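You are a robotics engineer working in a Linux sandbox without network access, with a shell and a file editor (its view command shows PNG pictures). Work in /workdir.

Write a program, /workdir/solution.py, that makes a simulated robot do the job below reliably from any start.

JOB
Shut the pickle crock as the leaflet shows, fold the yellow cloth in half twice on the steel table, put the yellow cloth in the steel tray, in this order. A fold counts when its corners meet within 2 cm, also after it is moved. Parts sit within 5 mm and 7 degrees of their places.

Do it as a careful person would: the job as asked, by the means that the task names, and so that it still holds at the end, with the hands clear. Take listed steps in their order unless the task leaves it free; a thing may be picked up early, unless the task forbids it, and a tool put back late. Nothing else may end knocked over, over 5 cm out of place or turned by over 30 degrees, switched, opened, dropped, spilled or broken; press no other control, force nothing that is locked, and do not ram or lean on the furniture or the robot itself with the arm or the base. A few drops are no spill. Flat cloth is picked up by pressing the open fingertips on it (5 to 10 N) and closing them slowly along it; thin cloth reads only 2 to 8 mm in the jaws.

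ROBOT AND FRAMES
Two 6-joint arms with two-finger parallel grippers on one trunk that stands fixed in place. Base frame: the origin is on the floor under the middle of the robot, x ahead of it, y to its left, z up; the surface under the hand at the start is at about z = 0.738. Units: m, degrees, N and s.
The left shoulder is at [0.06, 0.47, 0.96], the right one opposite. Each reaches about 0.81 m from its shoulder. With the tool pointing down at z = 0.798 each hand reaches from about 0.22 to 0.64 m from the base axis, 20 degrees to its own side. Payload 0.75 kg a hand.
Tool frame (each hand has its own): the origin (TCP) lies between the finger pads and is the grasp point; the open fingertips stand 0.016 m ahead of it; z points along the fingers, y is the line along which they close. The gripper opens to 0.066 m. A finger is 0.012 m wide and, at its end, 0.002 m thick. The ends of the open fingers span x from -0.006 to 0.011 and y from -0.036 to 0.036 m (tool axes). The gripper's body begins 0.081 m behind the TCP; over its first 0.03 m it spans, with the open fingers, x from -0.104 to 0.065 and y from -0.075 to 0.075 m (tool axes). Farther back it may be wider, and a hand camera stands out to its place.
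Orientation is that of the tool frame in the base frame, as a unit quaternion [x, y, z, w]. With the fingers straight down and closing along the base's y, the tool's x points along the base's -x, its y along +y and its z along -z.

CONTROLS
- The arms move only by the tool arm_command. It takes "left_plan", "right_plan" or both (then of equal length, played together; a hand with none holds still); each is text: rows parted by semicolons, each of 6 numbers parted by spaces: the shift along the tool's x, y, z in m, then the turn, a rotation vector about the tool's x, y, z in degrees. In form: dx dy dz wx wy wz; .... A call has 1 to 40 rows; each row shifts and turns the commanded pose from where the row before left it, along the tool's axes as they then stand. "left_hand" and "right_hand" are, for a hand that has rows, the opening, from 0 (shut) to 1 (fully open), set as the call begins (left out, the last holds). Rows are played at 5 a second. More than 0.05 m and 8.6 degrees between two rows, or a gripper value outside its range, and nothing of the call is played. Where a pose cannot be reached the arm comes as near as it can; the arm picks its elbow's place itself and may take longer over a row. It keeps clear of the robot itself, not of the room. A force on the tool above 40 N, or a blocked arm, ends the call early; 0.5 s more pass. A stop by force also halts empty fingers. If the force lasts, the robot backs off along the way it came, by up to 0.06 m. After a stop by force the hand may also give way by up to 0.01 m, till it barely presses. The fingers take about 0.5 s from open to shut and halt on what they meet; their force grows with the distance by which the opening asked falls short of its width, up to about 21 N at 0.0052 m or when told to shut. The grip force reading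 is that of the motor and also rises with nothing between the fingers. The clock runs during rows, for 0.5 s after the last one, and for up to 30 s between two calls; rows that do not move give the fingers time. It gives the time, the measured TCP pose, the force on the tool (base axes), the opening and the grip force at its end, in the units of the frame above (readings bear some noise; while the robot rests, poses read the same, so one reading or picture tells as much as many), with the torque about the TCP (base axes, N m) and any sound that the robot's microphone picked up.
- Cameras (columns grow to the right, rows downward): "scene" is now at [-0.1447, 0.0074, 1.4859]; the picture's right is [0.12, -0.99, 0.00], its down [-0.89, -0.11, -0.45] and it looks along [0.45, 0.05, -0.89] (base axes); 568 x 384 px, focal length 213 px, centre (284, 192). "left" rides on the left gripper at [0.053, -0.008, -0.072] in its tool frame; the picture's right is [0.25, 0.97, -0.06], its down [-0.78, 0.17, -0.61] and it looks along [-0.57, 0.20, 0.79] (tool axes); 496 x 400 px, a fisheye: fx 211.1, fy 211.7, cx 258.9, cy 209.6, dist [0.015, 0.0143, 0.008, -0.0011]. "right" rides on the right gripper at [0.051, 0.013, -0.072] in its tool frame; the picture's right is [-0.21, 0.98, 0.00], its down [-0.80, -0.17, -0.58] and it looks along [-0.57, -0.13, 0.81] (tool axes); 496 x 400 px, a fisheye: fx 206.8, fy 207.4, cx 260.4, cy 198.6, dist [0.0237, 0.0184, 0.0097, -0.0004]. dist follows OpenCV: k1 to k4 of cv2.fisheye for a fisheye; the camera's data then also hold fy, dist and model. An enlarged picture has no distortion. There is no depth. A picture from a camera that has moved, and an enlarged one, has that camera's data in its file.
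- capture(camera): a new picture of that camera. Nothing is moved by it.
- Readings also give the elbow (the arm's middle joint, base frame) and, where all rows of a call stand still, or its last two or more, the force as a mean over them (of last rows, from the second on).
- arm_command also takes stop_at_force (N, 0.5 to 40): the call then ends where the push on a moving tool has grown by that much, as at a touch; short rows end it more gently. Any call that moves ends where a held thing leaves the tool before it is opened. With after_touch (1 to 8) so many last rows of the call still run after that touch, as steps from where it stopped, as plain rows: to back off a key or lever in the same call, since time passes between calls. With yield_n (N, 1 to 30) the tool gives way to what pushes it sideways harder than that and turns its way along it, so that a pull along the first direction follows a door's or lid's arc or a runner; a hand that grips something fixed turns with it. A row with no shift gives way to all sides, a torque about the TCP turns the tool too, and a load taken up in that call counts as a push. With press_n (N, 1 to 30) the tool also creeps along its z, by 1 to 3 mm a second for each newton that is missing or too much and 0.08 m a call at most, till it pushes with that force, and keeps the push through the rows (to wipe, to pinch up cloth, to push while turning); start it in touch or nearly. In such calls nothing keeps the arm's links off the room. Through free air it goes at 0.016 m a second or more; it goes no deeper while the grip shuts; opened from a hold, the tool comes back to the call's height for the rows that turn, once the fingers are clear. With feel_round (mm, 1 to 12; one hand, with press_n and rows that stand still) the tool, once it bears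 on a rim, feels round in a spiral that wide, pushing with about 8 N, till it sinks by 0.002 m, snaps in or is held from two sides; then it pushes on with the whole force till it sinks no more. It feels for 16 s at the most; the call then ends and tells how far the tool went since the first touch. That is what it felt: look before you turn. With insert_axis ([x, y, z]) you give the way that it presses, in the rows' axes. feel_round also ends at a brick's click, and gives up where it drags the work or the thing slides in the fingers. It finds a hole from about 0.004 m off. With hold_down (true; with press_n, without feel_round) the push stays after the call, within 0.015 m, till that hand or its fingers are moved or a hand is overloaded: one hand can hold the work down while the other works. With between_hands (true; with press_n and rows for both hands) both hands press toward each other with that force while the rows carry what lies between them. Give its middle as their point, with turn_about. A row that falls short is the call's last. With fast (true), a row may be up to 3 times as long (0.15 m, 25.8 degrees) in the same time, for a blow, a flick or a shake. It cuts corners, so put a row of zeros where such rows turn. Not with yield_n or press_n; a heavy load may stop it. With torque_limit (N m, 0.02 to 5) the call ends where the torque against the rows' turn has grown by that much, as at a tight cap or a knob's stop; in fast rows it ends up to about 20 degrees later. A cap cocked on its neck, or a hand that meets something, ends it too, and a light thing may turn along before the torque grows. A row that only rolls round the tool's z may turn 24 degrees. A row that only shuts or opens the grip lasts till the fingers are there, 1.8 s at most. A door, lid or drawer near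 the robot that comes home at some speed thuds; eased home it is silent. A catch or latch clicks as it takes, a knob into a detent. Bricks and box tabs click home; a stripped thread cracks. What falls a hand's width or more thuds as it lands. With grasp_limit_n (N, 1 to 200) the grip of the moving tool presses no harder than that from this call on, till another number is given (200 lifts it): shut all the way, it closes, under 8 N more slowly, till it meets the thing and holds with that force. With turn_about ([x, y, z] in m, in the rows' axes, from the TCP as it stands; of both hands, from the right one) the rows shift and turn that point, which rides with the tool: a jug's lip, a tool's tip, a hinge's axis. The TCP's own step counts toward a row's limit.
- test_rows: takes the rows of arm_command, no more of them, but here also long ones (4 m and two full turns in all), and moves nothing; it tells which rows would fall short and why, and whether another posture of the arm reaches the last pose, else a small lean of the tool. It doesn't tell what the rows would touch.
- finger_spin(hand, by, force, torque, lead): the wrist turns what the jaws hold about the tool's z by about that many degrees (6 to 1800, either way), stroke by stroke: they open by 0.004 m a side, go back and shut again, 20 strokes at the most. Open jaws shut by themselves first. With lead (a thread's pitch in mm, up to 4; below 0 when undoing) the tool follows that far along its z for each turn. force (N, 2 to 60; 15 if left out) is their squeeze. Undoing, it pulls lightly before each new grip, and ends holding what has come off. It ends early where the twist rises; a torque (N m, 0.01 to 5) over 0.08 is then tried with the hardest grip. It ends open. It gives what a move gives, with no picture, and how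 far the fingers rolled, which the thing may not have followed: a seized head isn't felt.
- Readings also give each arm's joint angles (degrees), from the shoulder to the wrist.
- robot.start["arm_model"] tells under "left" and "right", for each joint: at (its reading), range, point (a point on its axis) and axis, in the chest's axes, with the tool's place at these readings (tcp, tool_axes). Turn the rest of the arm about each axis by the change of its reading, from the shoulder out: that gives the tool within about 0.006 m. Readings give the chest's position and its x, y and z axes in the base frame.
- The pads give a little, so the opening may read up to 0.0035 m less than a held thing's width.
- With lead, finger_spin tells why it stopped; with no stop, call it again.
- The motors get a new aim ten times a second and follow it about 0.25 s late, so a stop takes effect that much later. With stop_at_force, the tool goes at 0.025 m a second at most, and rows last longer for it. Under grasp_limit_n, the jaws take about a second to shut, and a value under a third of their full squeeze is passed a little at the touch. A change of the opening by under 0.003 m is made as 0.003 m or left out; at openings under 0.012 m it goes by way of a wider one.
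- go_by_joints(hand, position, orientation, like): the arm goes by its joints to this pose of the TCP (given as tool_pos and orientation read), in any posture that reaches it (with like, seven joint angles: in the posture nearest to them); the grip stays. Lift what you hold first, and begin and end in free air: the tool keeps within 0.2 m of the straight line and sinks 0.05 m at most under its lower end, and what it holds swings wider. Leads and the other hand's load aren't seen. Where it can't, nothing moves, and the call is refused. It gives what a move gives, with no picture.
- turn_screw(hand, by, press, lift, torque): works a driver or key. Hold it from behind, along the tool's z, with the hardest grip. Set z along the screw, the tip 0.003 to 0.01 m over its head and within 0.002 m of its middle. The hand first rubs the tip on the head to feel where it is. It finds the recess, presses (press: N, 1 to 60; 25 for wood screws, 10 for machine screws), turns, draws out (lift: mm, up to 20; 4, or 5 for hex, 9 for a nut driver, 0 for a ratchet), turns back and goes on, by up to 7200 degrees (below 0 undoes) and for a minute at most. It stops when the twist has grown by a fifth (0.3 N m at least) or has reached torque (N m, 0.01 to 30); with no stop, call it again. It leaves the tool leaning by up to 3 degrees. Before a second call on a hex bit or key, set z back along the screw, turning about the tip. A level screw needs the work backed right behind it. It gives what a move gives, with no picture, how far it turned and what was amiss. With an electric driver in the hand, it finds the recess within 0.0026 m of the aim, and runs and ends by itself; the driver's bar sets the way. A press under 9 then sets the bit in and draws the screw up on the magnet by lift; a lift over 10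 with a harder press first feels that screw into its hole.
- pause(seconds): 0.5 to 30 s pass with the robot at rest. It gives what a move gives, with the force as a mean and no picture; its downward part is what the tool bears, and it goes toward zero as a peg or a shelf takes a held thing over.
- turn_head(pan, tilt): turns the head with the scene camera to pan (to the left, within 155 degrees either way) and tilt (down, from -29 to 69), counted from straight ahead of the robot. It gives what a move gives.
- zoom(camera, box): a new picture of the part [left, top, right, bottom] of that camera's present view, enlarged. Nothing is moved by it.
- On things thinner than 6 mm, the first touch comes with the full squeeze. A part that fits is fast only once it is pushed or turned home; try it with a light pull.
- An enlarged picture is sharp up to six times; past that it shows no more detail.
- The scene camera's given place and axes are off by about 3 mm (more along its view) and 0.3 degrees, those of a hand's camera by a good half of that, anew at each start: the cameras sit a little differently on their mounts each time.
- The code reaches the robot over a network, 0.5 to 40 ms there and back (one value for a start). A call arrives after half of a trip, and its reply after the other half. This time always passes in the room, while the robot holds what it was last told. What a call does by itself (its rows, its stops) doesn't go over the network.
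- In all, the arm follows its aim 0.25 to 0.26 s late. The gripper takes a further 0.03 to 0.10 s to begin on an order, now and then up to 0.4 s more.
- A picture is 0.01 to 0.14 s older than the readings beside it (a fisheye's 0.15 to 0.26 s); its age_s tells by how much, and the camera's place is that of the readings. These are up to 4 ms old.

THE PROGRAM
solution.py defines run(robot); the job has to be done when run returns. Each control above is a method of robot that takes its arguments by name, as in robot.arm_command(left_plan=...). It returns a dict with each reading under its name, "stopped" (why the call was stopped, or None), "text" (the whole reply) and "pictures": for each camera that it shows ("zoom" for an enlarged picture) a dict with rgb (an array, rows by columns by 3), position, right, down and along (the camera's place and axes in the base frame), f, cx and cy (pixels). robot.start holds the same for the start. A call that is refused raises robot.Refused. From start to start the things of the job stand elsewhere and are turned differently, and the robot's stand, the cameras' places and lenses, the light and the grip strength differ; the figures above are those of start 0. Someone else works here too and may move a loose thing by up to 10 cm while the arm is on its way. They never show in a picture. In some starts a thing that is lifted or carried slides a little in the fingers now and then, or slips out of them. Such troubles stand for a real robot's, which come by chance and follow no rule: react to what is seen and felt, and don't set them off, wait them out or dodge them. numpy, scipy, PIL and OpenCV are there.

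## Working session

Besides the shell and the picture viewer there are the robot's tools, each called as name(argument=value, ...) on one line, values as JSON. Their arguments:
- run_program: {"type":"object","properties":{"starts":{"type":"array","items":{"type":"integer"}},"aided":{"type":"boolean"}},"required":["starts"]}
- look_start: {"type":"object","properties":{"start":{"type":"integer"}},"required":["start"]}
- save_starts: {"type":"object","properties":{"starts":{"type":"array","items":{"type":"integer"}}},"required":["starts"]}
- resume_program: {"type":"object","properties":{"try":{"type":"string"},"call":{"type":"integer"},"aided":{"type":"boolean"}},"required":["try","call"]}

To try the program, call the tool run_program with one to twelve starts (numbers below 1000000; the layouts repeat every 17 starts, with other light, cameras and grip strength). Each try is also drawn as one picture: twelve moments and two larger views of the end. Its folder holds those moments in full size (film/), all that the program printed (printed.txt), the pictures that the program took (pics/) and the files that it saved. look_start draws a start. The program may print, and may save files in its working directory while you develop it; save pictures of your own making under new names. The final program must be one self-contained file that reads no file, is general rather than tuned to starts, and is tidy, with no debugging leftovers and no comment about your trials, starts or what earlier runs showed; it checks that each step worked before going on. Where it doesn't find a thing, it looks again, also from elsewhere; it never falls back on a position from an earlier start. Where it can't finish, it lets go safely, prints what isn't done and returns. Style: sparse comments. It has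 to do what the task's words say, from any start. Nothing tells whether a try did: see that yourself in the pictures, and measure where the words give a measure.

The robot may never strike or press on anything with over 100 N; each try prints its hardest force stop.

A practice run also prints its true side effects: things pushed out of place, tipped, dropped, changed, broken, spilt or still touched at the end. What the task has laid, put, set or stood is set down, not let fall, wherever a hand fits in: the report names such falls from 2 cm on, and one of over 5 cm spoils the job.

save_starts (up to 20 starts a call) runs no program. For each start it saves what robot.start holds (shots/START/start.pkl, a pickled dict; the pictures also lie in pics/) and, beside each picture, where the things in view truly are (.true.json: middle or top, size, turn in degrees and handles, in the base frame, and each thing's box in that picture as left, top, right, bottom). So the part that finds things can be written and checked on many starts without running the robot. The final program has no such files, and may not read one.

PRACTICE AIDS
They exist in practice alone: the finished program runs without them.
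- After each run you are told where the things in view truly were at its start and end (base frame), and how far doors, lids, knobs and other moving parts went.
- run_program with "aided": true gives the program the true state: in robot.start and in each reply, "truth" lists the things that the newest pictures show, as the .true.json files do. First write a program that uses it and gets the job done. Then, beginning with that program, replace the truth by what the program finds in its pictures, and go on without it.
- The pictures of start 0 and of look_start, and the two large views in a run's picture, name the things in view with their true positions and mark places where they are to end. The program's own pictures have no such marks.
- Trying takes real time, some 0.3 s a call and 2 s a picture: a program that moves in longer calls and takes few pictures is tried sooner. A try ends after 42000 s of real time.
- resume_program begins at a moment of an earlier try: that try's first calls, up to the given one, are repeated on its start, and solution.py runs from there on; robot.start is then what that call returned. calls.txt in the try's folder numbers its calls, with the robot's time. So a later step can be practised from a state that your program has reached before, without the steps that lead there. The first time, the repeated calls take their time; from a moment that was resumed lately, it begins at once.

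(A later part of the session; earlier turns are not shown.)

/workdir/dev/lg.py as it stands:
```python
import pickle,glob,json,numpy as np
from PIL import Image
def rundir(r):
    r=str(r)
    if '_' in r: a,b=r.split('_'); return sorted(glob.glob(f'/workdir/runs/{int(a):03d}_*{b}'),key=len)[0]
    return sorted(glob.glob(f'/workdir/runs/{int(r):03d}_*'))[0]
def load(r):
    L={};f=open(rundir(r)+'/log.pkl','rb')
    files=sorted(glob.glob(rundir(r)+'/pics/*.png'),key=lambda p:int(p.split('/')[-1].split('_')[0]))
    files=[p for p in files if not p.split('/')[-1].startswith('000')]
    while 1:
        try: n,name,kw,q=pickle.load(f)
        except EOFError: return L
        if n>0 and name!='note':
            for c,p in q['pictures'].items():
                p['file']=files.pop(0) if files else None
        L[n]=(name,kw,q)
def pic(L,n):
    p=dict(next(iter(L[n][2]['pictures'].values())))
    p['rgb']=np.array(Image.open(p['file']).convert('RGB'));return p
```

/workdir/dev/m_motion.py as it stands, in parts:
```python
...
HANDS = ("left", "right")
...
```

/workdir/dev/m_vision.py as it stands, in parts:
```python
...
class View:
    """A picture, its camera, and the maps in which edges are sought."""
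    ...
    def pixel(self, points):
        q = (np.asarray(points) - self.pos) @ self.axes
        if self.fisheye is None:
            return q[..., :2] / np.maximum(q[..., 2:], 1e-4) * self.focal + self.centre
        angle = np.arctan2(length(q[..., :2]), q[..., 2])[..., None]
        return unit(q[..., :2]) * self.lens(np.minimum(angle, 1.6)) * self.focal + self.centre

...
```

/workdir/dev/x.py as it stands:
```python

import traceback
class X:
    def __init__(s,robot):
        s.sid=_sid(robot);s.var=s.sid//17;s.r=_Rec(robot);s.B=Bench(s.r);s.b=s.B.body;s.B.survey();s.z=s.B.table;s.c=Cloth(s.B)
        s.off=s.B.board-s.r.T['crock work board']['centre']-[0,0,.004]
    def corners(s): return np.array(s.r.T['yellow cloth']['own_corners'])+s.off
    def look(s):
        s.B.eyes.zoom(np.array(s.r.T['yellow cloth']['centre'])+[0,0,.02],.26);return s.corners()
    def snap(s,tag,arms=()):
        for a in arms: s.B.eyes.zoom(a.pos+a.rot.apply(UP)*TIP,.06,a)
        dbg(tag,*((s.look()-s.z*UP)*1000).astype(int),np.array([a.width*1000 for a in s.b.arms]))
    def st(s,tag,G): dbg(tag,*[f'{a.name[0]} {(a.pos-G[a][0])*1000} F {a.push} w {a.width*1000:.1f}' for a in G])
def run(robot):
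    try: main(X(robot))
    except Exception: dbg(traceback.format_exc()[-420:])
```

```bash
cd /workdir/dev
cat > a17.py <<'E'
from env import *
BOX=[((-.024,.024),(-.045,.045),(-.081,-.035)),((-.036,.036),(-.075,.075),(-.105,-.081)),((-.036,.036),(-.036,.036),(-.235,-.105)),((.045,.075),(-.022,.022),(-.095,-.06)),((-.125,-.07),(-.024,.024),(-.135,-.085))]
I=[]
for r,n in (('22_start22',37),('22_start30',88),('21_start10',58),('22_start17',58)):
    L=load(r);V=View(pic(L,n));k=max(i for i in range(n) if L[i][0]=='arm_command');im=cv2.resize(np.clip(255*(V.rgb/255.)**.5,0,255).astype(np.uint8),None,fx=1.5,fy=1.5)
    for h in HANDS:
        p=np.array(L[k][2][h+'_tool_pos']);R=Rot.from_quat(L[k][2][h+'_orientation'])
        for b in BOX:
            C=np.array(list(product(*b)));U=(V.pixel(p+R.apply(C))*1.5).astype(int)
            for i in range(8):
                for j in (1,2,4):
                    if not i&j: cv2.line(im,tuple(map(int,U[i])),tuple(map(int,U[i|j])),(255,0,0),1)
    I.append(im[:400])
Image.fromarray(np.vstack([np.hstack(I[:2]),np.hstack(I[2:])])).save('/workdir/v/a.png')
E
python a17.py
```

```text
(no output)
```

View /workdir/v/a.png

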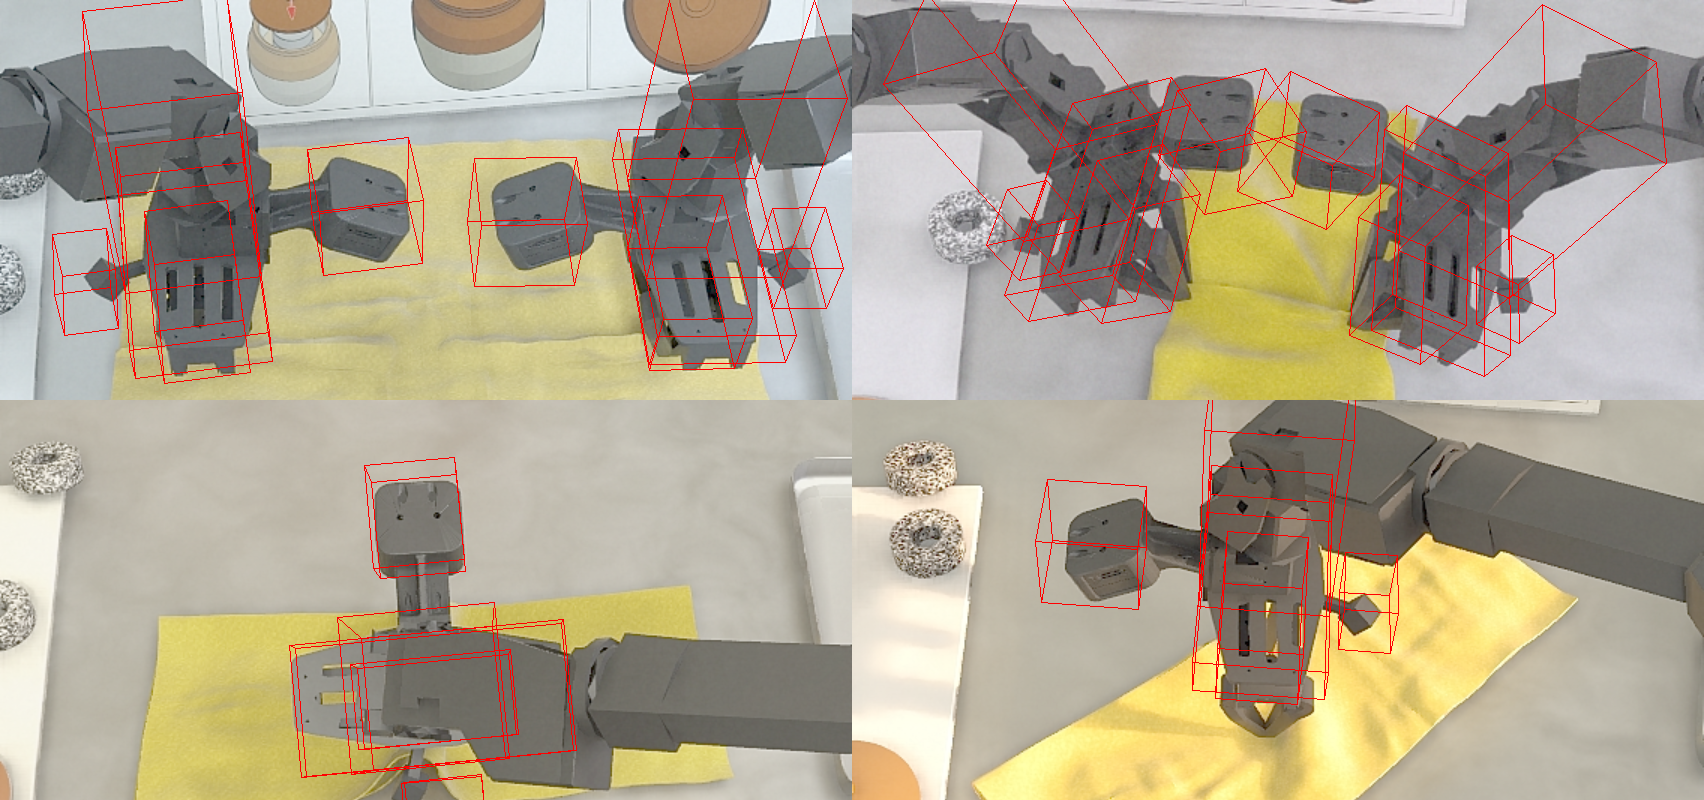

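```bash
cd /workdir/dev; ls; wc -l m_*.py f2.py x.py; cat m_motion.py
```

```text
a1.py
a10.py
a11.py
a12.py
a13.py
a14.py
a15.py
a16.py
a17.py
a2.py
a3.py
a4.py
a5.py
a6.py
a7.py
a8.py
a9.py
base.py
cal.pkl
dd
env.py
f1.py
f2.py
ids.py
kin.py
last.py
lay.py
lg.py
m_cloth.py
m_motion.py
m_scene.py
m_vision.py
mk
mont.py
o1.txt
o2.txt
old
rec.py
show.py
survey.py
t1.py
t10.py
t11.py
t12.py
t13.py
t14.py
t15.py
t16.py
t17.py
t2.py
t3.py
t4.py
t5.py
t6.py
t7.py
t8.py
t9.py
x.py
   38 m_cloth.py
  206 m_motion.py
  130 m_scene.py
  190 m_vision.py
   64 f2.py
   16 x.py
  644 total
"""Shuts the pickle crock, folds the yellow cloth twice and lays it in the steel tray."""
from dataclasses import dataclass
from functools import cached_property
from itertools import product

import cv2
import numpy as np
from scipy import ndimage as ndi
from scipy.optimize import least_squares
from scipy.spatial.transform import Rotation as Rot

UP = np.array([0.0, 0.0, 1.0])
DOWN = Rot.from_quat([0, 1, 0, 0])
HANDS = ("left", "right")

# Arm and gripper (m)
UPPER_ARM, FOREARM, HAND_LENGTH = 0.30588, 0.3, 0.19975
TIP = 0.016
FULL_OPENING = 0.066


class Setback(Exception):
    """A step did not work out."""


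# ---------------------------------------------------------------- geometry

def length(v):
    return np.linalg.norm(v, axis=-1)


def unit(v):
    return v / np.maximum(length(v), 1e-12)[..., None]


def level(v):
    return v * np.array([1.0, 1.0, 0.0])


def at_height(p, z):
    return np.array([p[0], p[1], z])


def heading(v):
    return np.arctan2(v[1], v[0])


def direction(angle):
    return np.array([np.cos(angle), np.sin(angle), 0.0])


def wrap(angle, period=2 * np.pi):
    return (angle + period / 2) % period - period / 2


def attitude(yaw, lean=0.0):
    """Fingers down, closing across the heading `yaw`, their tips swung along it by `lean`."""
    return Rot.from_euler("ZY", [yaw, -lean]) * DOWN


def grid(centre, yaw, half_x, half_y, cell):
    a, b = np.meshgrid(np.arange(-half_x, half_x, cell), np.arange(-half_y, half_y, cell), indexing="ij")
    return centre + a[..., None] * direction(yaw) + b[..., None] * direction(yaw + np.pi / 2)


def box_corners(centre, yaw, size):
    return np.array([centre + direction(yaw) * size[0] * a / 2 + direction(yaw + np.pi / 2) * size[1] * b / 2
                     for a, b in ((-1, -1), (1, -1), (1, 1), (-1, 1))])


# ---------------------------------------------------------------- motion

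class Arm:
    """One arm. `pos` and `rot` are its calibrated pose; `reading` and `aim` are in the motors' terms."""

    def __init__(self, name, start):
        self.name = name
        self.side = 1 if name == "left" else -1
        self.shoulder = np.add(start["chest position"], start["arm_model"][name]["point"][1])
        self.errors = np.zeros(17)
        self.lead = np.zeros(3)
        self.read(start)
        self.aim = self.reading

    def read(self, reply):
        self.reading = np.array(reply[self.name + "_tool_pos"], float), Rot.from_quat(reply[self.name + "_orientation"])
        self.pos, self.rot = self.corrected(*self.reading)
        self.push = reply.get(self.name + "_mean force", reply[self.name + "_wrist_force"])[2]
        self.width = reply[self.name + "_gripper_width"]

    def links(self, pos, rot):
        wrist = pos - HAND_LENGTH * rot.apply(UP)
        out = wrist - self.shoulder
        span = min(length(out), UPPER_ARM + FOREARM - 1e-6)
        slope = np.arccos(unit(out)[2]) - np.arccos((UPPER_ARM ** 2 + span ** 2 - FOREARM ** 2) / (2 * UPPER_ARM * span))
        return self.shoulder + UPPER_ARM * (np.sin(slope) * unit(level(out)) + np.cos(slope) * UP), wrist

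    def error_basis(self, pos, rot):
        """How joint offsets, sag, and shifts of tool and base move the tool: one twist a column."""
        elbow, wrist = self.links(pos, rot)
        axes = rot.as_matrix().T
        across, fore = unit(np.cross(UP, wrist - self.shoulder)), unit(wrist - elbow)
        hinges = [(UP, self.shoulder), (across, self.shoulder), (across, elbow), (fore, wrist),
                  (unit(np.cross(fore, axes[2])), wrist), *((axis, pos) for axis in axes)]
        turns = [np.r_[np.cross(axis, pos - point), axis] for axis, point in hinges]
        ahead = np.cross(across, UP)
        sags = [turns[1] * (unit(elbow - self.shoulder) @ ahead - 0.5), turns[2] * (fore @ ahead - 1),
                turns[4] * (axes[2] @ ahead)]
        return np.transpose(turns + sags + [np.r_[axis, 0, 0, 0] for axis in (*axes, *np.eye(3))])

    def likely_errors(self):
        """Maps unit normals to the arm's own errors, which mostly cancel at the fingertips."""
        spread = np.r_[0.025, 0.015, 0.02, 0.04, 0.035, 0.003, 0.003, 0.05, [0.005] * 3, [0.0015] * 3]
        shift = self.error_basis(np.array([0.42, 0.22 * self.side, 0.88]), attitude(-0.3 * self.side))[:3, :14] / 0.002
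        return np.linalg.cholesky(np.linalg.inv(np.diag(spread ** -2) + shift.T @ shift))

    def corrected(self, pos, rot):
        twist = self.error_basis(pos, rot) @ self.errors
        return pos + twist[:3], Rot.from_rotvec(twist[3:]) * rot

    def uncorrected(self, pos, rot):
        raw = pos, rot
        for _ in range(3):
            twist = self.error_basis(*raw) @ self.errors
            raw = pos - twist[:3], Rot.from_rotvec(-twist[3:]) * rot
        return raw

    def reaches(self, pos, rot, spare=0.012):
        pos, rot = self.uncorrected(pos, rot)
        pos = pos + spare * unit(level(pos - self.shoulder))
        elbow, wrist = self.links(pos, rot)
        return (length(wrist - self.shoulder) < UPPER_ARM + FOREARM and elbow[2] > self.shoulder[2] + 0.05
                and unit(wrist - elbow) @ rot.apply(UP) > -0.53)

    def bearing(self, pos):
        return heading(pos - self.shoulder)


class Body:
    """Moves the arms through poses given in the base frame."""

    RUN_UP = ((-0.008, 0.025), (-0.008, 0.025), (-0.003, 0.025), (0.0015, 0.02), (0.0015, 0.012), (0, 0.005), (0, 0))

    def __init__(self, robot):
        self.robot = robot
        self.arms = self.left, self.right = [Arm(name, robot.start) for name in HANDS]

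    def send(self, rows, still=False, **options):
        """Plays up to 40 commanded poses an arm."""
        for arm, poses in rows.items():
            steps = []
            for pos, rot in poses:
                back = arm.aim[1].inv()
                steps.append([*back.apply(pos - arm.aim[0]), *(back * rot).as_rotvec(degrees=True)])
                arm.aim = pos, rot
            options[arm.name + "_plan"] = ";".join(" ".join(f"{v:.6f}" for v in step) for step in steps)
        reply = self.robot.arm_command(**options)
        for arm in self.arms:
            arm.read(reply)
        short = [arm for arm in rows if f"{arm.name} hand out of reach" in reply["text"]]
        failed = reply["stopped"] or short and not still
        for arm in rows if failed else short:
            arm.aim, arm.lead = arm.reading, np.zeros(3)
        if failed:
            raise Setback(reply["stopped"] or "a pose is out of reach")

    def move(self, paths, speed=0.18, rest=0, opening=None, **options):
        """Takes each arm through its list of poses; the lists are equally long and run in step."""
        step = speed / 5
        turn = min(0.14, 5 * step)
        rows = {arm: [arm.aim] for arm in paths}
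        for goals in zip(*paths.values()):
            legs = []
            for arm, (pos, rot) in zip(paths, goals):
                (here, held), (pos, rot) = rows[arm][-1], arm.uncorrected(pos, rot)
                legs.append((arm, here, held, pos + arm.lead - here, (held.inv() * rot).as_rotvec()))
            count = int(np.ceil(max(max(length(d) / step, length(w) / turn, 1) for *_, d, w in legs)))
            for arm, here, held, d, w in legs:
                rows[arm] += [(here + d * k, held * Rot.from_rotvec(w * k)) for k in np.arange(1, count + 1) / count]
        rows = {arm: poses[1:] + poses[-1:] * rest for arm, poses in rows.items()}
        if opening is not None:
            options.update({arm.name + "_hand": opening / FULL_OPENING for arm in paths})
        for first in range(0, max(map(len, rows.values())), 40):
            self.send({arm: poses[first:first + 40] for arm, poses in rows.items()}, **options)

    def shift(self, offsets, speed=0.05, rest=0):
        count = int(np.ceil(max(max(length(d) for d in offsets.values()) * 5 / speed, 1)))
        shares = np.minimum(np.arange(1, count + rest + 1) / count, 1)
        self.send({arm: [(arm.aim[0] + d * k, arm.aim[1]) for k in shares] for arm, d in offsets.items()})

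    def grip(self, arms, opening, rows=3, force=200):
        self.send({arm: [arm.aim] * rows for arm in arms}, still=True, grasp_limit_n=force,
                  **{arm.name + "_hand": opening / FULL_OPENING for arm in arms})

    def settle(self, goals, within=0.0015, tries=5):
        """Comes down onto the goals by the same short run-up until the joints' friction is made up for."""
        for _ in range(tries):
            aside = {arm: direction(arm.bearing(pos) + np.pi / 2) for arm, (pos, _) in goals.items()}
            self.move({arm: [(pos + y * aside[arm] + z * UP, rot) for y, z in self.RUN_UP]
                       for arm, (pos, rot) in goals.items()}, speed=0.12, rest=2)
            misses = {arm: pos - arm.pos for arm, (pos, _) in goals.items()}
            goals = {arm: goal for arm, goal in goals.items() if length(misses[arm] * [1, 1, 0.2]) > within}
            if not goals:
                return
            for arm in goals:
                arm.lead = np.clip(arm.lead + 0.8 * misses[arm], -0.015, 0.015)
```

```bash
cd /workdir/dev; cat m_vision.py m_scene.py m_cloth.py
```

```text
# ---------------------------------------------------------------- pictures

LEAST_STEP = {"light": 0.04, "line": 0.03, "warm": 0.07, "yellow": 0.1, "stone": 0.15}


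class View:
    """A picture, its camera, and the maps in which edges are sought."""

    def __init__(self, picture, distance=0.25):
        self.rgb = picture["rgb"]
        self.given = (np.array(picture["position"], float),
                      Rot.from_matrix(np.transpose([picture[k] for k in ("right", "down", "along")])))
        self.pos, self.axes = self.given[0], self.given[1].as_matrix()
        self.focal = np.array([picture["f"], picture.get("fy", picture["f"])])
        self.centre = np.array([picture["cx"], picture["cy"]]) - 0.5
        self.fisheye = picture.get("dist") if picture.get("model") == "fisheye" else None
        self.size = np.array(self.rgb.shape[1::-1])
        self.scale = picture["f"] / distance
        soft = cv2.GaussianBlur(self.rgb.astype(np.float32), (0, 0), 0.8)
        red, green, blue = np.moveaxis(soft, 2, 0)
        self.dark = (soft.max(2) < 0.27 * np.percentile(soft.max(2), 90)).astype(np.float32)
        self.light = np.log(soft.mean(2) + 15)
        self.warm = 2 * (red - blue) / (red + blue + 30)
        self.yellow = 2 * (np.minimum(red, green) - blue) / (green + blue + 30)
        self.ruddy = (red - green) / np.maximum(red - blue, 10)

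    @cached_property
    def stone(self):
        """About 1 where the picture is speckled, 0 on plain faces, steps and thin lines."""
        def disc(width):
            return cv2.getStructuringElement(cv2.MORPH_ELLIPSE, (2 * round(width * self.scale / 2) + 3,) * 2)

        grain = disc(0.0035)
        speckle = cv2.morphologyEx(self.light, cv2.MORPH_CLOSE, grain) - cv2.morphologyEx(self.light, cv2.MORPH_OPEN, grain)
        speckle = cv2.morphologyEx(cv2.morphologyEx(speckle, cv2.MORPH_CLOSE, grain), cv2.MORPH_OPEN, disc(0.007))
        return cv2.GaussianBlur(np.clip(speckle / 0.25 - 0.4, 0, 1), (0, 0), 1.0)

    def correct(self, about, twist):
        turn = Rot.from_rotvec(twist[3:])
        self.pos, self.axes = about + twist[:3] + turn.apply(self.given[0] - about), (turn * self.given[1]).as_matrix()

    def lens(self, angle):
        return angle * (1 + sum(k * angle ** (2 * i + 2) for i, k in enumerate(self.fisheye)))

    def pixel(self, points):
        q = (np.asarray(points) - self.pos) @ self.axes
        if self.fisheye is None:
            return q[..., :2] / np.maximum(q[..., 2:], 1e-4) * self.focal + self.centre
        angle = np.arctan2(length(q[..., :2]), q[..., 2])[..., None]
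        return unit(q[..., :2]) * self.lens(np.minimum(angle, 1.6)) * self.focal + self.centre

    def ray(self, pixels):
        m = (np.asarray(pixels, float) - self.centre) / self.focal
        return unit(np.concatenate([m, np.ones_like(m[..., :1])], -1)) @ self.axes.T

    def point(self, pixels, z):
        d = self.ray(pixels)
        return self.pos + d * (z - self.pos[2]) / np.minimum(d[..., 2:], -1e-3)

    def shows(self, pixels, margin=3):
        return np.all((pixels > margin) & (pixels < self.size - 1 - margin), axis=-1)


class Eyes:
    """Takes pictures of places given in the base frame."""

    def __init__(self, robot, body):
        self.robot = robot
        self.scene = View(robot.start["pictures"]["scene"])
        self.riding = {}
        for arm in body.arms:
            view = self.riding[arm] = View(robot.start["pictures"][arm.name])
            view.pos, view.axes = arm.rot.inv().apply(view.pos - arm.pos), arm.rot.inv().as_matrix() @ view.axes

    def capture(self, camera):
        return View(self.robot.capture(camera=camera)["pictures"][camera])

    def turn_head(self, pan, tilt):
        self.robot.turn_head(pan=pan, tilt=tilt)
        self.robot.pause(seconds=0.5)
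        self.scene = self.capture("scene")

    def zoom(self, point, half_width, arm=None):
        """An enlarged picture from the scene camera, or from that arm's."""
        camera = self.riding[arm] if arm else self.scene
        point = arm.rot.inv().apply(point - arm.pos) if arm else point
        distance = length(point - camera.pos) if arm else (point - camera.pos) @ camera.axes[:, 2]
        half = np.minimum(camera.focal * half_width / distance * [1, 1 if arm else 0.676], camera.size / 2)
        middle = np.clip(camera.pixel(point), half, camera.size - half)
        reply = self.robot.zoom(camera=arm.name if arm else "scene", box=[int(v) for v in (*middle - half, *middle + half)])
        view = View(reply["pictures"]["zoom"], distance)
        if arm:
            view.correct(arm.reading[0], arm.error_basis(*arm.reading) @ arm.errors)
        return view


def sample(image, pixels):
    return ndi.map_coordinates(image, [pixels[..., 1], pixels[..., 0]], order=1, mode="nearest")


def polygon_edge(corners, count=30):
    """Points and tangents along a polygon that runs counter-clockwise."""
    sides = np.roll(corners, -1, 0) - corners
    share = np.linspace(0.06, 0.94, count)[None, :, None]
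    return (corners[:, None] + share * sides[:, None]).reshape(-1, 3), np.repeat(unit(sides), count, 0)


def round_edge(view, foot, axis, profile, hole=False, count=60):
    """The outline of a turned shape, or of a bore, given as circles of (radius, height)."""
    angle = np.linspace(0, 2 * np.pi, count, endpoint=False)[:, None]
    first = unit(np.cross([0, 1, 0], axis))
    out = np.cos(angle) * first + np.sin(angle) * np.cross(axis, first)
    (radii, heights), eye, sign = np.transpose(profile), view.pos - foot, -1 if hole else 1
    best = (sign * (radii - (out @ eye)[:, None]) / (eye @ axis - heights)).argmax(1)
    return foot + radii[best, None] * out + heights[best, None] * axis, sign * np.cross(axis, out)


def edge_normals(view, points, tangents):
    at = view.pixel(points)
    along = unit(view.pixel(points + 1e-4 * tangents) - at)
    return at, along[..., ::-1] * [-1, 1]


def find_edges(view, points, tangents, kind, reach):
    """For each model point the strongest fall of a map across the edge: pixels, normals, validity."""
    at, normal = edge_normals(view, points, tangents)
    steps = np.arange(-reach - 1, reach + 2.0)
    line = at[:, None] + steps[None, :, None] * normal[:, None]
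    profile = sample(getattr(view, "light" if kind == "line" else kind), line)
    fall = profile[:, :-2] - profile[:, 2:]
    fall = abs(fall) if kind == "line" else fall
    best = fall.argmax(1)
    good = (best > 0) & (best < 2 * reach)
    best = np.clip(best, 1, 2 * reach - 1)
    a, b, c = (fall[np.arange(len(best)), best + k] for k in (-1, 0, 1))
    hit = at + (best - reach + np.clip(0.5 * (a - c) / (a - 2 * b + c - 1e-9), -1, 1))[:, None] * normal
    good &= (b > LEAST_STEP[kind]) & view.shows(hit) & (sample(view.dark, hit + 4 * normal) < 0.5)
    return hit, normal, good


def edge_misses(view, points, found):
    hit, normal, good = found
    return ((view.pixel(points) - hit) * normal).sum(1)[good]


def robust(miss, scale):
    return np.sign(miss) * np.sqrt(np.log1p((miss / scale) ** 2))


def fit_edges(views, model, guess, spread, reaches=(10, 6, 3, 3), start=None):
    """Fits model(x, view) -> [(points, tangents, map)]; returns x and the share of points that agree."""
    guess, spread = np.array(guess, float), np.array(spread, float)
    x = guess if start is None else start
    for reach in reaches:
        found = [[find_edges(v, *edge, reach) for edge in model(x, v)] for v in views]

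        def misses(x):
            return np.concatenate([edge_misses(v, edge[0], f) for v, fs in zip(views, found)
                                   for edge, f in zip(model(x, v), fs)])

        scaled = least_squares(lambda s: np.r_[robust(misses(guess + s * spread), reach / 4), s],
                               (x - guess) / spread, max_nfev=10).x
        x = guess + scaled * spread
    return x, np.sum(abs(misses(x)) < reach / 2) / sum(len(f[2]) for fs in found for f in fs)


def find_rectangle(view, centre, span, size, signed, avoid):
    """The best place and yaw for a level rectangle's outline near `centre`."""
    cell, best = 0.003, (-np.inf, None, None)
    half = np.round(np.array(size[:2]) / cell / 2).astype(int)
    light = ndi.grey_closing(view.light, 9) if signed else view.light
    for yaw in np.radians(np.arange(-45, 45.1, 1.5)):
        points = grid(centre, yaw, *span, cell)
        pixels = view.pixel(points)
        top = sample(light, pixels)
        plain = view.shows(pixels) & (sample(avoid, pixels) < 0.5)
        score = 0
        for axis in (0, 1):
            slope = np.gradient(top, axis=axis) * plain
            for side in (-1, 1):
                edge = np.clip(-side * slope, -0.03, 0.03) if signed else np.minimum(abs(slope), 0.08)
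                edge = ndi.uniform_filter1d(edge, int(1.8 * half[1 - axis]), 1 - axis, mode="constant")
                edge = ndi.shift(edge, -side * half[axis] * np.eye(2)[axis], order=0)
                score = score + np.sqrt(np.maximum(ndi.maximum_filter1d(edge, 3, axis) + 0.3 * edge, 0))
        at = np.unravel_index(score.argmax(), score.shape)
        if score[at] > best[0]:
            best = (score[at], points[at], yaw)
    return best[1:]


# ---------------------------------------------------------------- the table

BOARD = (0.33, 0.21, 0.008)
TRAY = (0.275, 0.21, 0.022)
WORK_AREA = np.array([0.5, 0.0, 0.74])
HEAD_POSES = ((0, 52), (10, 47), (-10, 58))
CALIBRATION_POSES = (((0.35, 0.19, 1.02), -0.6, 0.0), ((0.34, 0.14, 0.93), -0.7, 0.0), ((0.47, 0.17, 0.92), -1.0, 0.4),
                     ((0.53, 0.21, 0.94), -1.6, 0.0), ((0.34, 0.33, 0.95), -0.5, 0.0))


class Bench:
    """The robot at the table. Places are in the frame of the scene camera, to which both hands are calibrated."""

    def __init__(self, robot):
        self.body = Body(robot)
        self.eyes = Eyes(robot, self.body)

    def park(self, arms=None):
        """Takes the hands up and out of the scene camera's view."""
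        self.body.move({arm: [(at_height(arm.pos - 0.03 * unit(level(arm.pos - arm.shoulder)), max(arm.pos[2], 0.92)), arm.rot),
                              (np.array([0.32, 0.58 * arm.side, 1.03]), DOWN)] for arm in arms or self.body.arms},
                       speed=0.22, rest=1)

    def survey(self):
        for pan, tilt in HEAD_POSES:
            try:
                self.park()
                self.eyes.turn_head(pan, tilt)
                wide = self.eyes.zoom(WORK_AREA, 0.68)
                self.learn_colours(wide)
                self.find_board(wide)
                self.calibrate([(*polygon_edge(box_corners(self.board, self.board_yaw, BOARD)), "light"),
                                self.cloth_edge(self.eyes.zoom(self.cloth_rim(wide).mean(0), 0.3))])
                return
            except Setback as setback:
                trouble = setback
        raise trouble

    def learn_colours(self, wide):
        pixels = wide.pixel(grid(WORK_AREA, 0, 0.25, 0.5, 0.01))
        self.bare_warm, self.bare_yellow = (np.percentile(sample(image, pixels), 33) for image in (wide.warm, wide.yellow))

    def coloured(self, view):
        return ndi.maximum_filter((view.warm > self.bare_warm + 0.3).astype(np.float32), 5)

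    def find_board(self, wide):
        """The work board's size in the picture gives the table's height."""
        centre, yaw = find_rectangle(wide, WORK_AREA + BOARD[2] * UP, (0.45, 0.7), BOARD, True, self.coloured(wide))
        x, share = fit_edges([self.eyes.zoom(centre - [0.015, 0, 0], 0.29)],
                             lambda x, view: [(*polygon_edge(box_corners(x[:3], x[3], BOARD)), "light")],
                             [*centre, yaw], [0.02, 0.02, 0.01, 0.1])
        self.board, self.board_yaw, self.table = x[:3], x[3], x[2] - BOARD[2]
        if share < 0.4 or abs(self.table - WORK_AREA[2]) > 0.025:
            raise Setback("the work board is not in sight")

    def find_tray(self):
        rim = self.table + TRAY[2]
        wide = self.eyes.zoom(WORK_AREA, 0.68)
        centre, yaw = find_rectangle(wide, np.array([0.5, -np.sign(self.board[1]) * 0.3, rim]), (0.4, 0.4), TRAY, False,
                                     self.coloured(wide))
        x, share = fit_edges([self.eyes.zoom(centre, 0.23)],
                             lambda x, view: [(*polygon_edge(box_corners(at_height(x, rim), x[2], TRAY)), "line")],
                             [*centre[:2], yaw], [0.03, 0.03, 0.1], (6, 4, 4))
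        if share < 0.3:
            raise Setback("the steel tray is not in sight")
        return at_height(x, self.table), x[2]

    def cloth_mask(self, view):
        alike = (view.yellow > self.bare_yellow + 0.27) & (view.ruddy < 0.47) & (view.dark < 0.5)
        labels, count = ndi.label(ndi.binary_opening(alike, iterations=2))
        if not count:
            raise Setback("no yellow cloth is in sight")
        core = labels == 1 + np.bincount(labels.ravel(), (0.47 - view.ruddy).ravel())[1:].argmax()
        return ndi.binary_fill_holes(ndi.binary_dilation(core, iterations=3, mask=alike))

    def cloth_rim(self, view, height=0.002):
        contours = cv2.findContours(self.cloth_mask(view).astype(np.uint8), cv2.RETR_EXTERNAL, cv2.CHAIN_APPROX_NONE)[0]
        return view.point(max(contours, key=len)[:, 0], self.table + height)

    def cloth_edge(self, view):
        points = ndi.gaussian_filter1d(self.cloth_rim(view), 1.5, axis=0, mode="wrap")
        tangents = unit(np.roll(points, -3, 0) - np.roll(points, 3, 0))
        hit, _, good = find_edges(view, points, tangents, "yellow", 3)
        return view.point(hit, points[0, 2])[good][::10], tangents[good][::10], "yellow"

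    def calibrate(self, edges):
        """Finds each arm's errors from how its camera sees edges that the scene camera has placed."""
        arms, views = self.body.arms, []
        for pos, yaw, lean in CALIBRATION_POSES:
            self.body.move({arm: [(np.multiply(pos, [1, arm.side, 1]), attitude(yaw * arm.side, lean))] for arm in arms},
                           speed=0.22, rest=2, opening=FULL_OPENING)
            for arm in arms:
                view = self.eyes.capture(arm.name)
                view.arm, view.tool, view.basis = arm, arm.reading[0], arm.error_basis(*arm.reading)
                views.append(view)

        # The unknowns: fourteen for each arm, three for the scene camera's shift.
        mixing = {arm: np.zeros((17, 31)) for arm in arms}
        for k, arm in enumerate(arms):
            mixing[arm][:14, 14 * k:14 * k + 14] = arm.likely_errors()
            mixing[arm][14:, 28:] = 0.007 * np.eye(3)

        def model(x, view):
            view.correct(view.tool, view.basis @ mixing[view.arm] @ x)
            return edges

        def contrast(view, twist):
            view.correct(view.tool, twist)
            total = 0
            for points, tangents, kind in edges:
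                at, normal = edge_normals(view, points, tangents)
                fall = sample(getattr(view, kind), at - 5 * normal) - sample(getattr(view, kind), at + 5 * normal)
                total += np.clip(fall, 0, 0.3)[(sample(view.dark, at + 5 * normal) < 0.5) & view.shows(at)].sum()
            return total

        x = np.zeros(31)
        twists = [np.r_[0, 0, 0, turn] for turn in product(np.radians(np.arange(-6, 6.1, 1.5)), repeat=3)]
        for first, second in zip(views[:2], views[2:4]):
            twist = max(twists, key=lambda t: contrast(first, t) + contrast(second, t))
            x[:28] += np.linalg.pinv(first.basis @ mixing[first.arm][:, :28]) @ twist
        for count, reaches in ((4, (12, 8, 5)), (len(views), (12, 8, 5, 3))):
            x, share = fit_edges(views[:count], model, np.zeros(31), np.ones(31), reaches, start=x)
        dbg('calib', round(share, 2), x[28:] * 7, round(length(x), 1))
        if share < 0.25:
            raise Setback("the cameras do not agree on the table")
        for arm in arms:
            arm.errors = mixing[arm] @ x
            arm.pos, arm.rot = arm.corrected(*arm.reading)


# ---------------------------------------------------------------- the cloth

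LEAST_PINCH = 0.0017


def by_tips(tip, rot):
    """The pose that puts the fingertips at `tip`."""
    return tip - rot.apply([0.007, 0, TIP]), rot


class Cloth:
    def __init__(self, bench):
        self.bench, self.body, self.eyes = bench, bench.body, bench.eyes

    def press(self, goals, opening, force):
        """Sets the fingertips down level, as both must bear on the cloth."""
        self.body.move({arm: [(pos + 0.05 * UP, rot)] for arm, (pos, rot) in goals.items()}, opening=opening)
        self.body.settle({arm: (pos + 0.016 * UP, rot) for arm, (pos, rot) in goals.items()}, 0.0025, 3)
        free = {arm: min(arm.push, 3) for arm in goals}
        for _ in range(10):
            rows = {}
            for arm, (pos, rot) in goals.items():
                push, gap, tilt = arm.push - free[arm], arm.pos[2] - pos[2], (rot * arm.rot.inv()).as_rotvec()
                if push > 5 and gap > 0.012 or length(tilt) > 0.05:
                    raise Setback("something is in the hand's way")
                step = max(gap, 0.004) * UP if push < 1 else (force - push) / 1100 * (UP + 0.7 * direction(arm.bearing(pos)))
                if push < force - 1 or length(tilt[:2]) > 0.005:
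                    rows[arm] = [(arm.aim[0] - step * k, Rot.from_rotvec(tilt * k) * arm.aim[1]) for k in (0.3, 0.7, 1, 1, 1)]
            if not rows:
                return
            self.body.send(rows)

    def pinch(self, goals, opening, force=10):
        self.press(goals, opening, force)
        self.body.grip(goals, 0, 10, 7.5)
        self.body.grip(goals, 0, 2)
```

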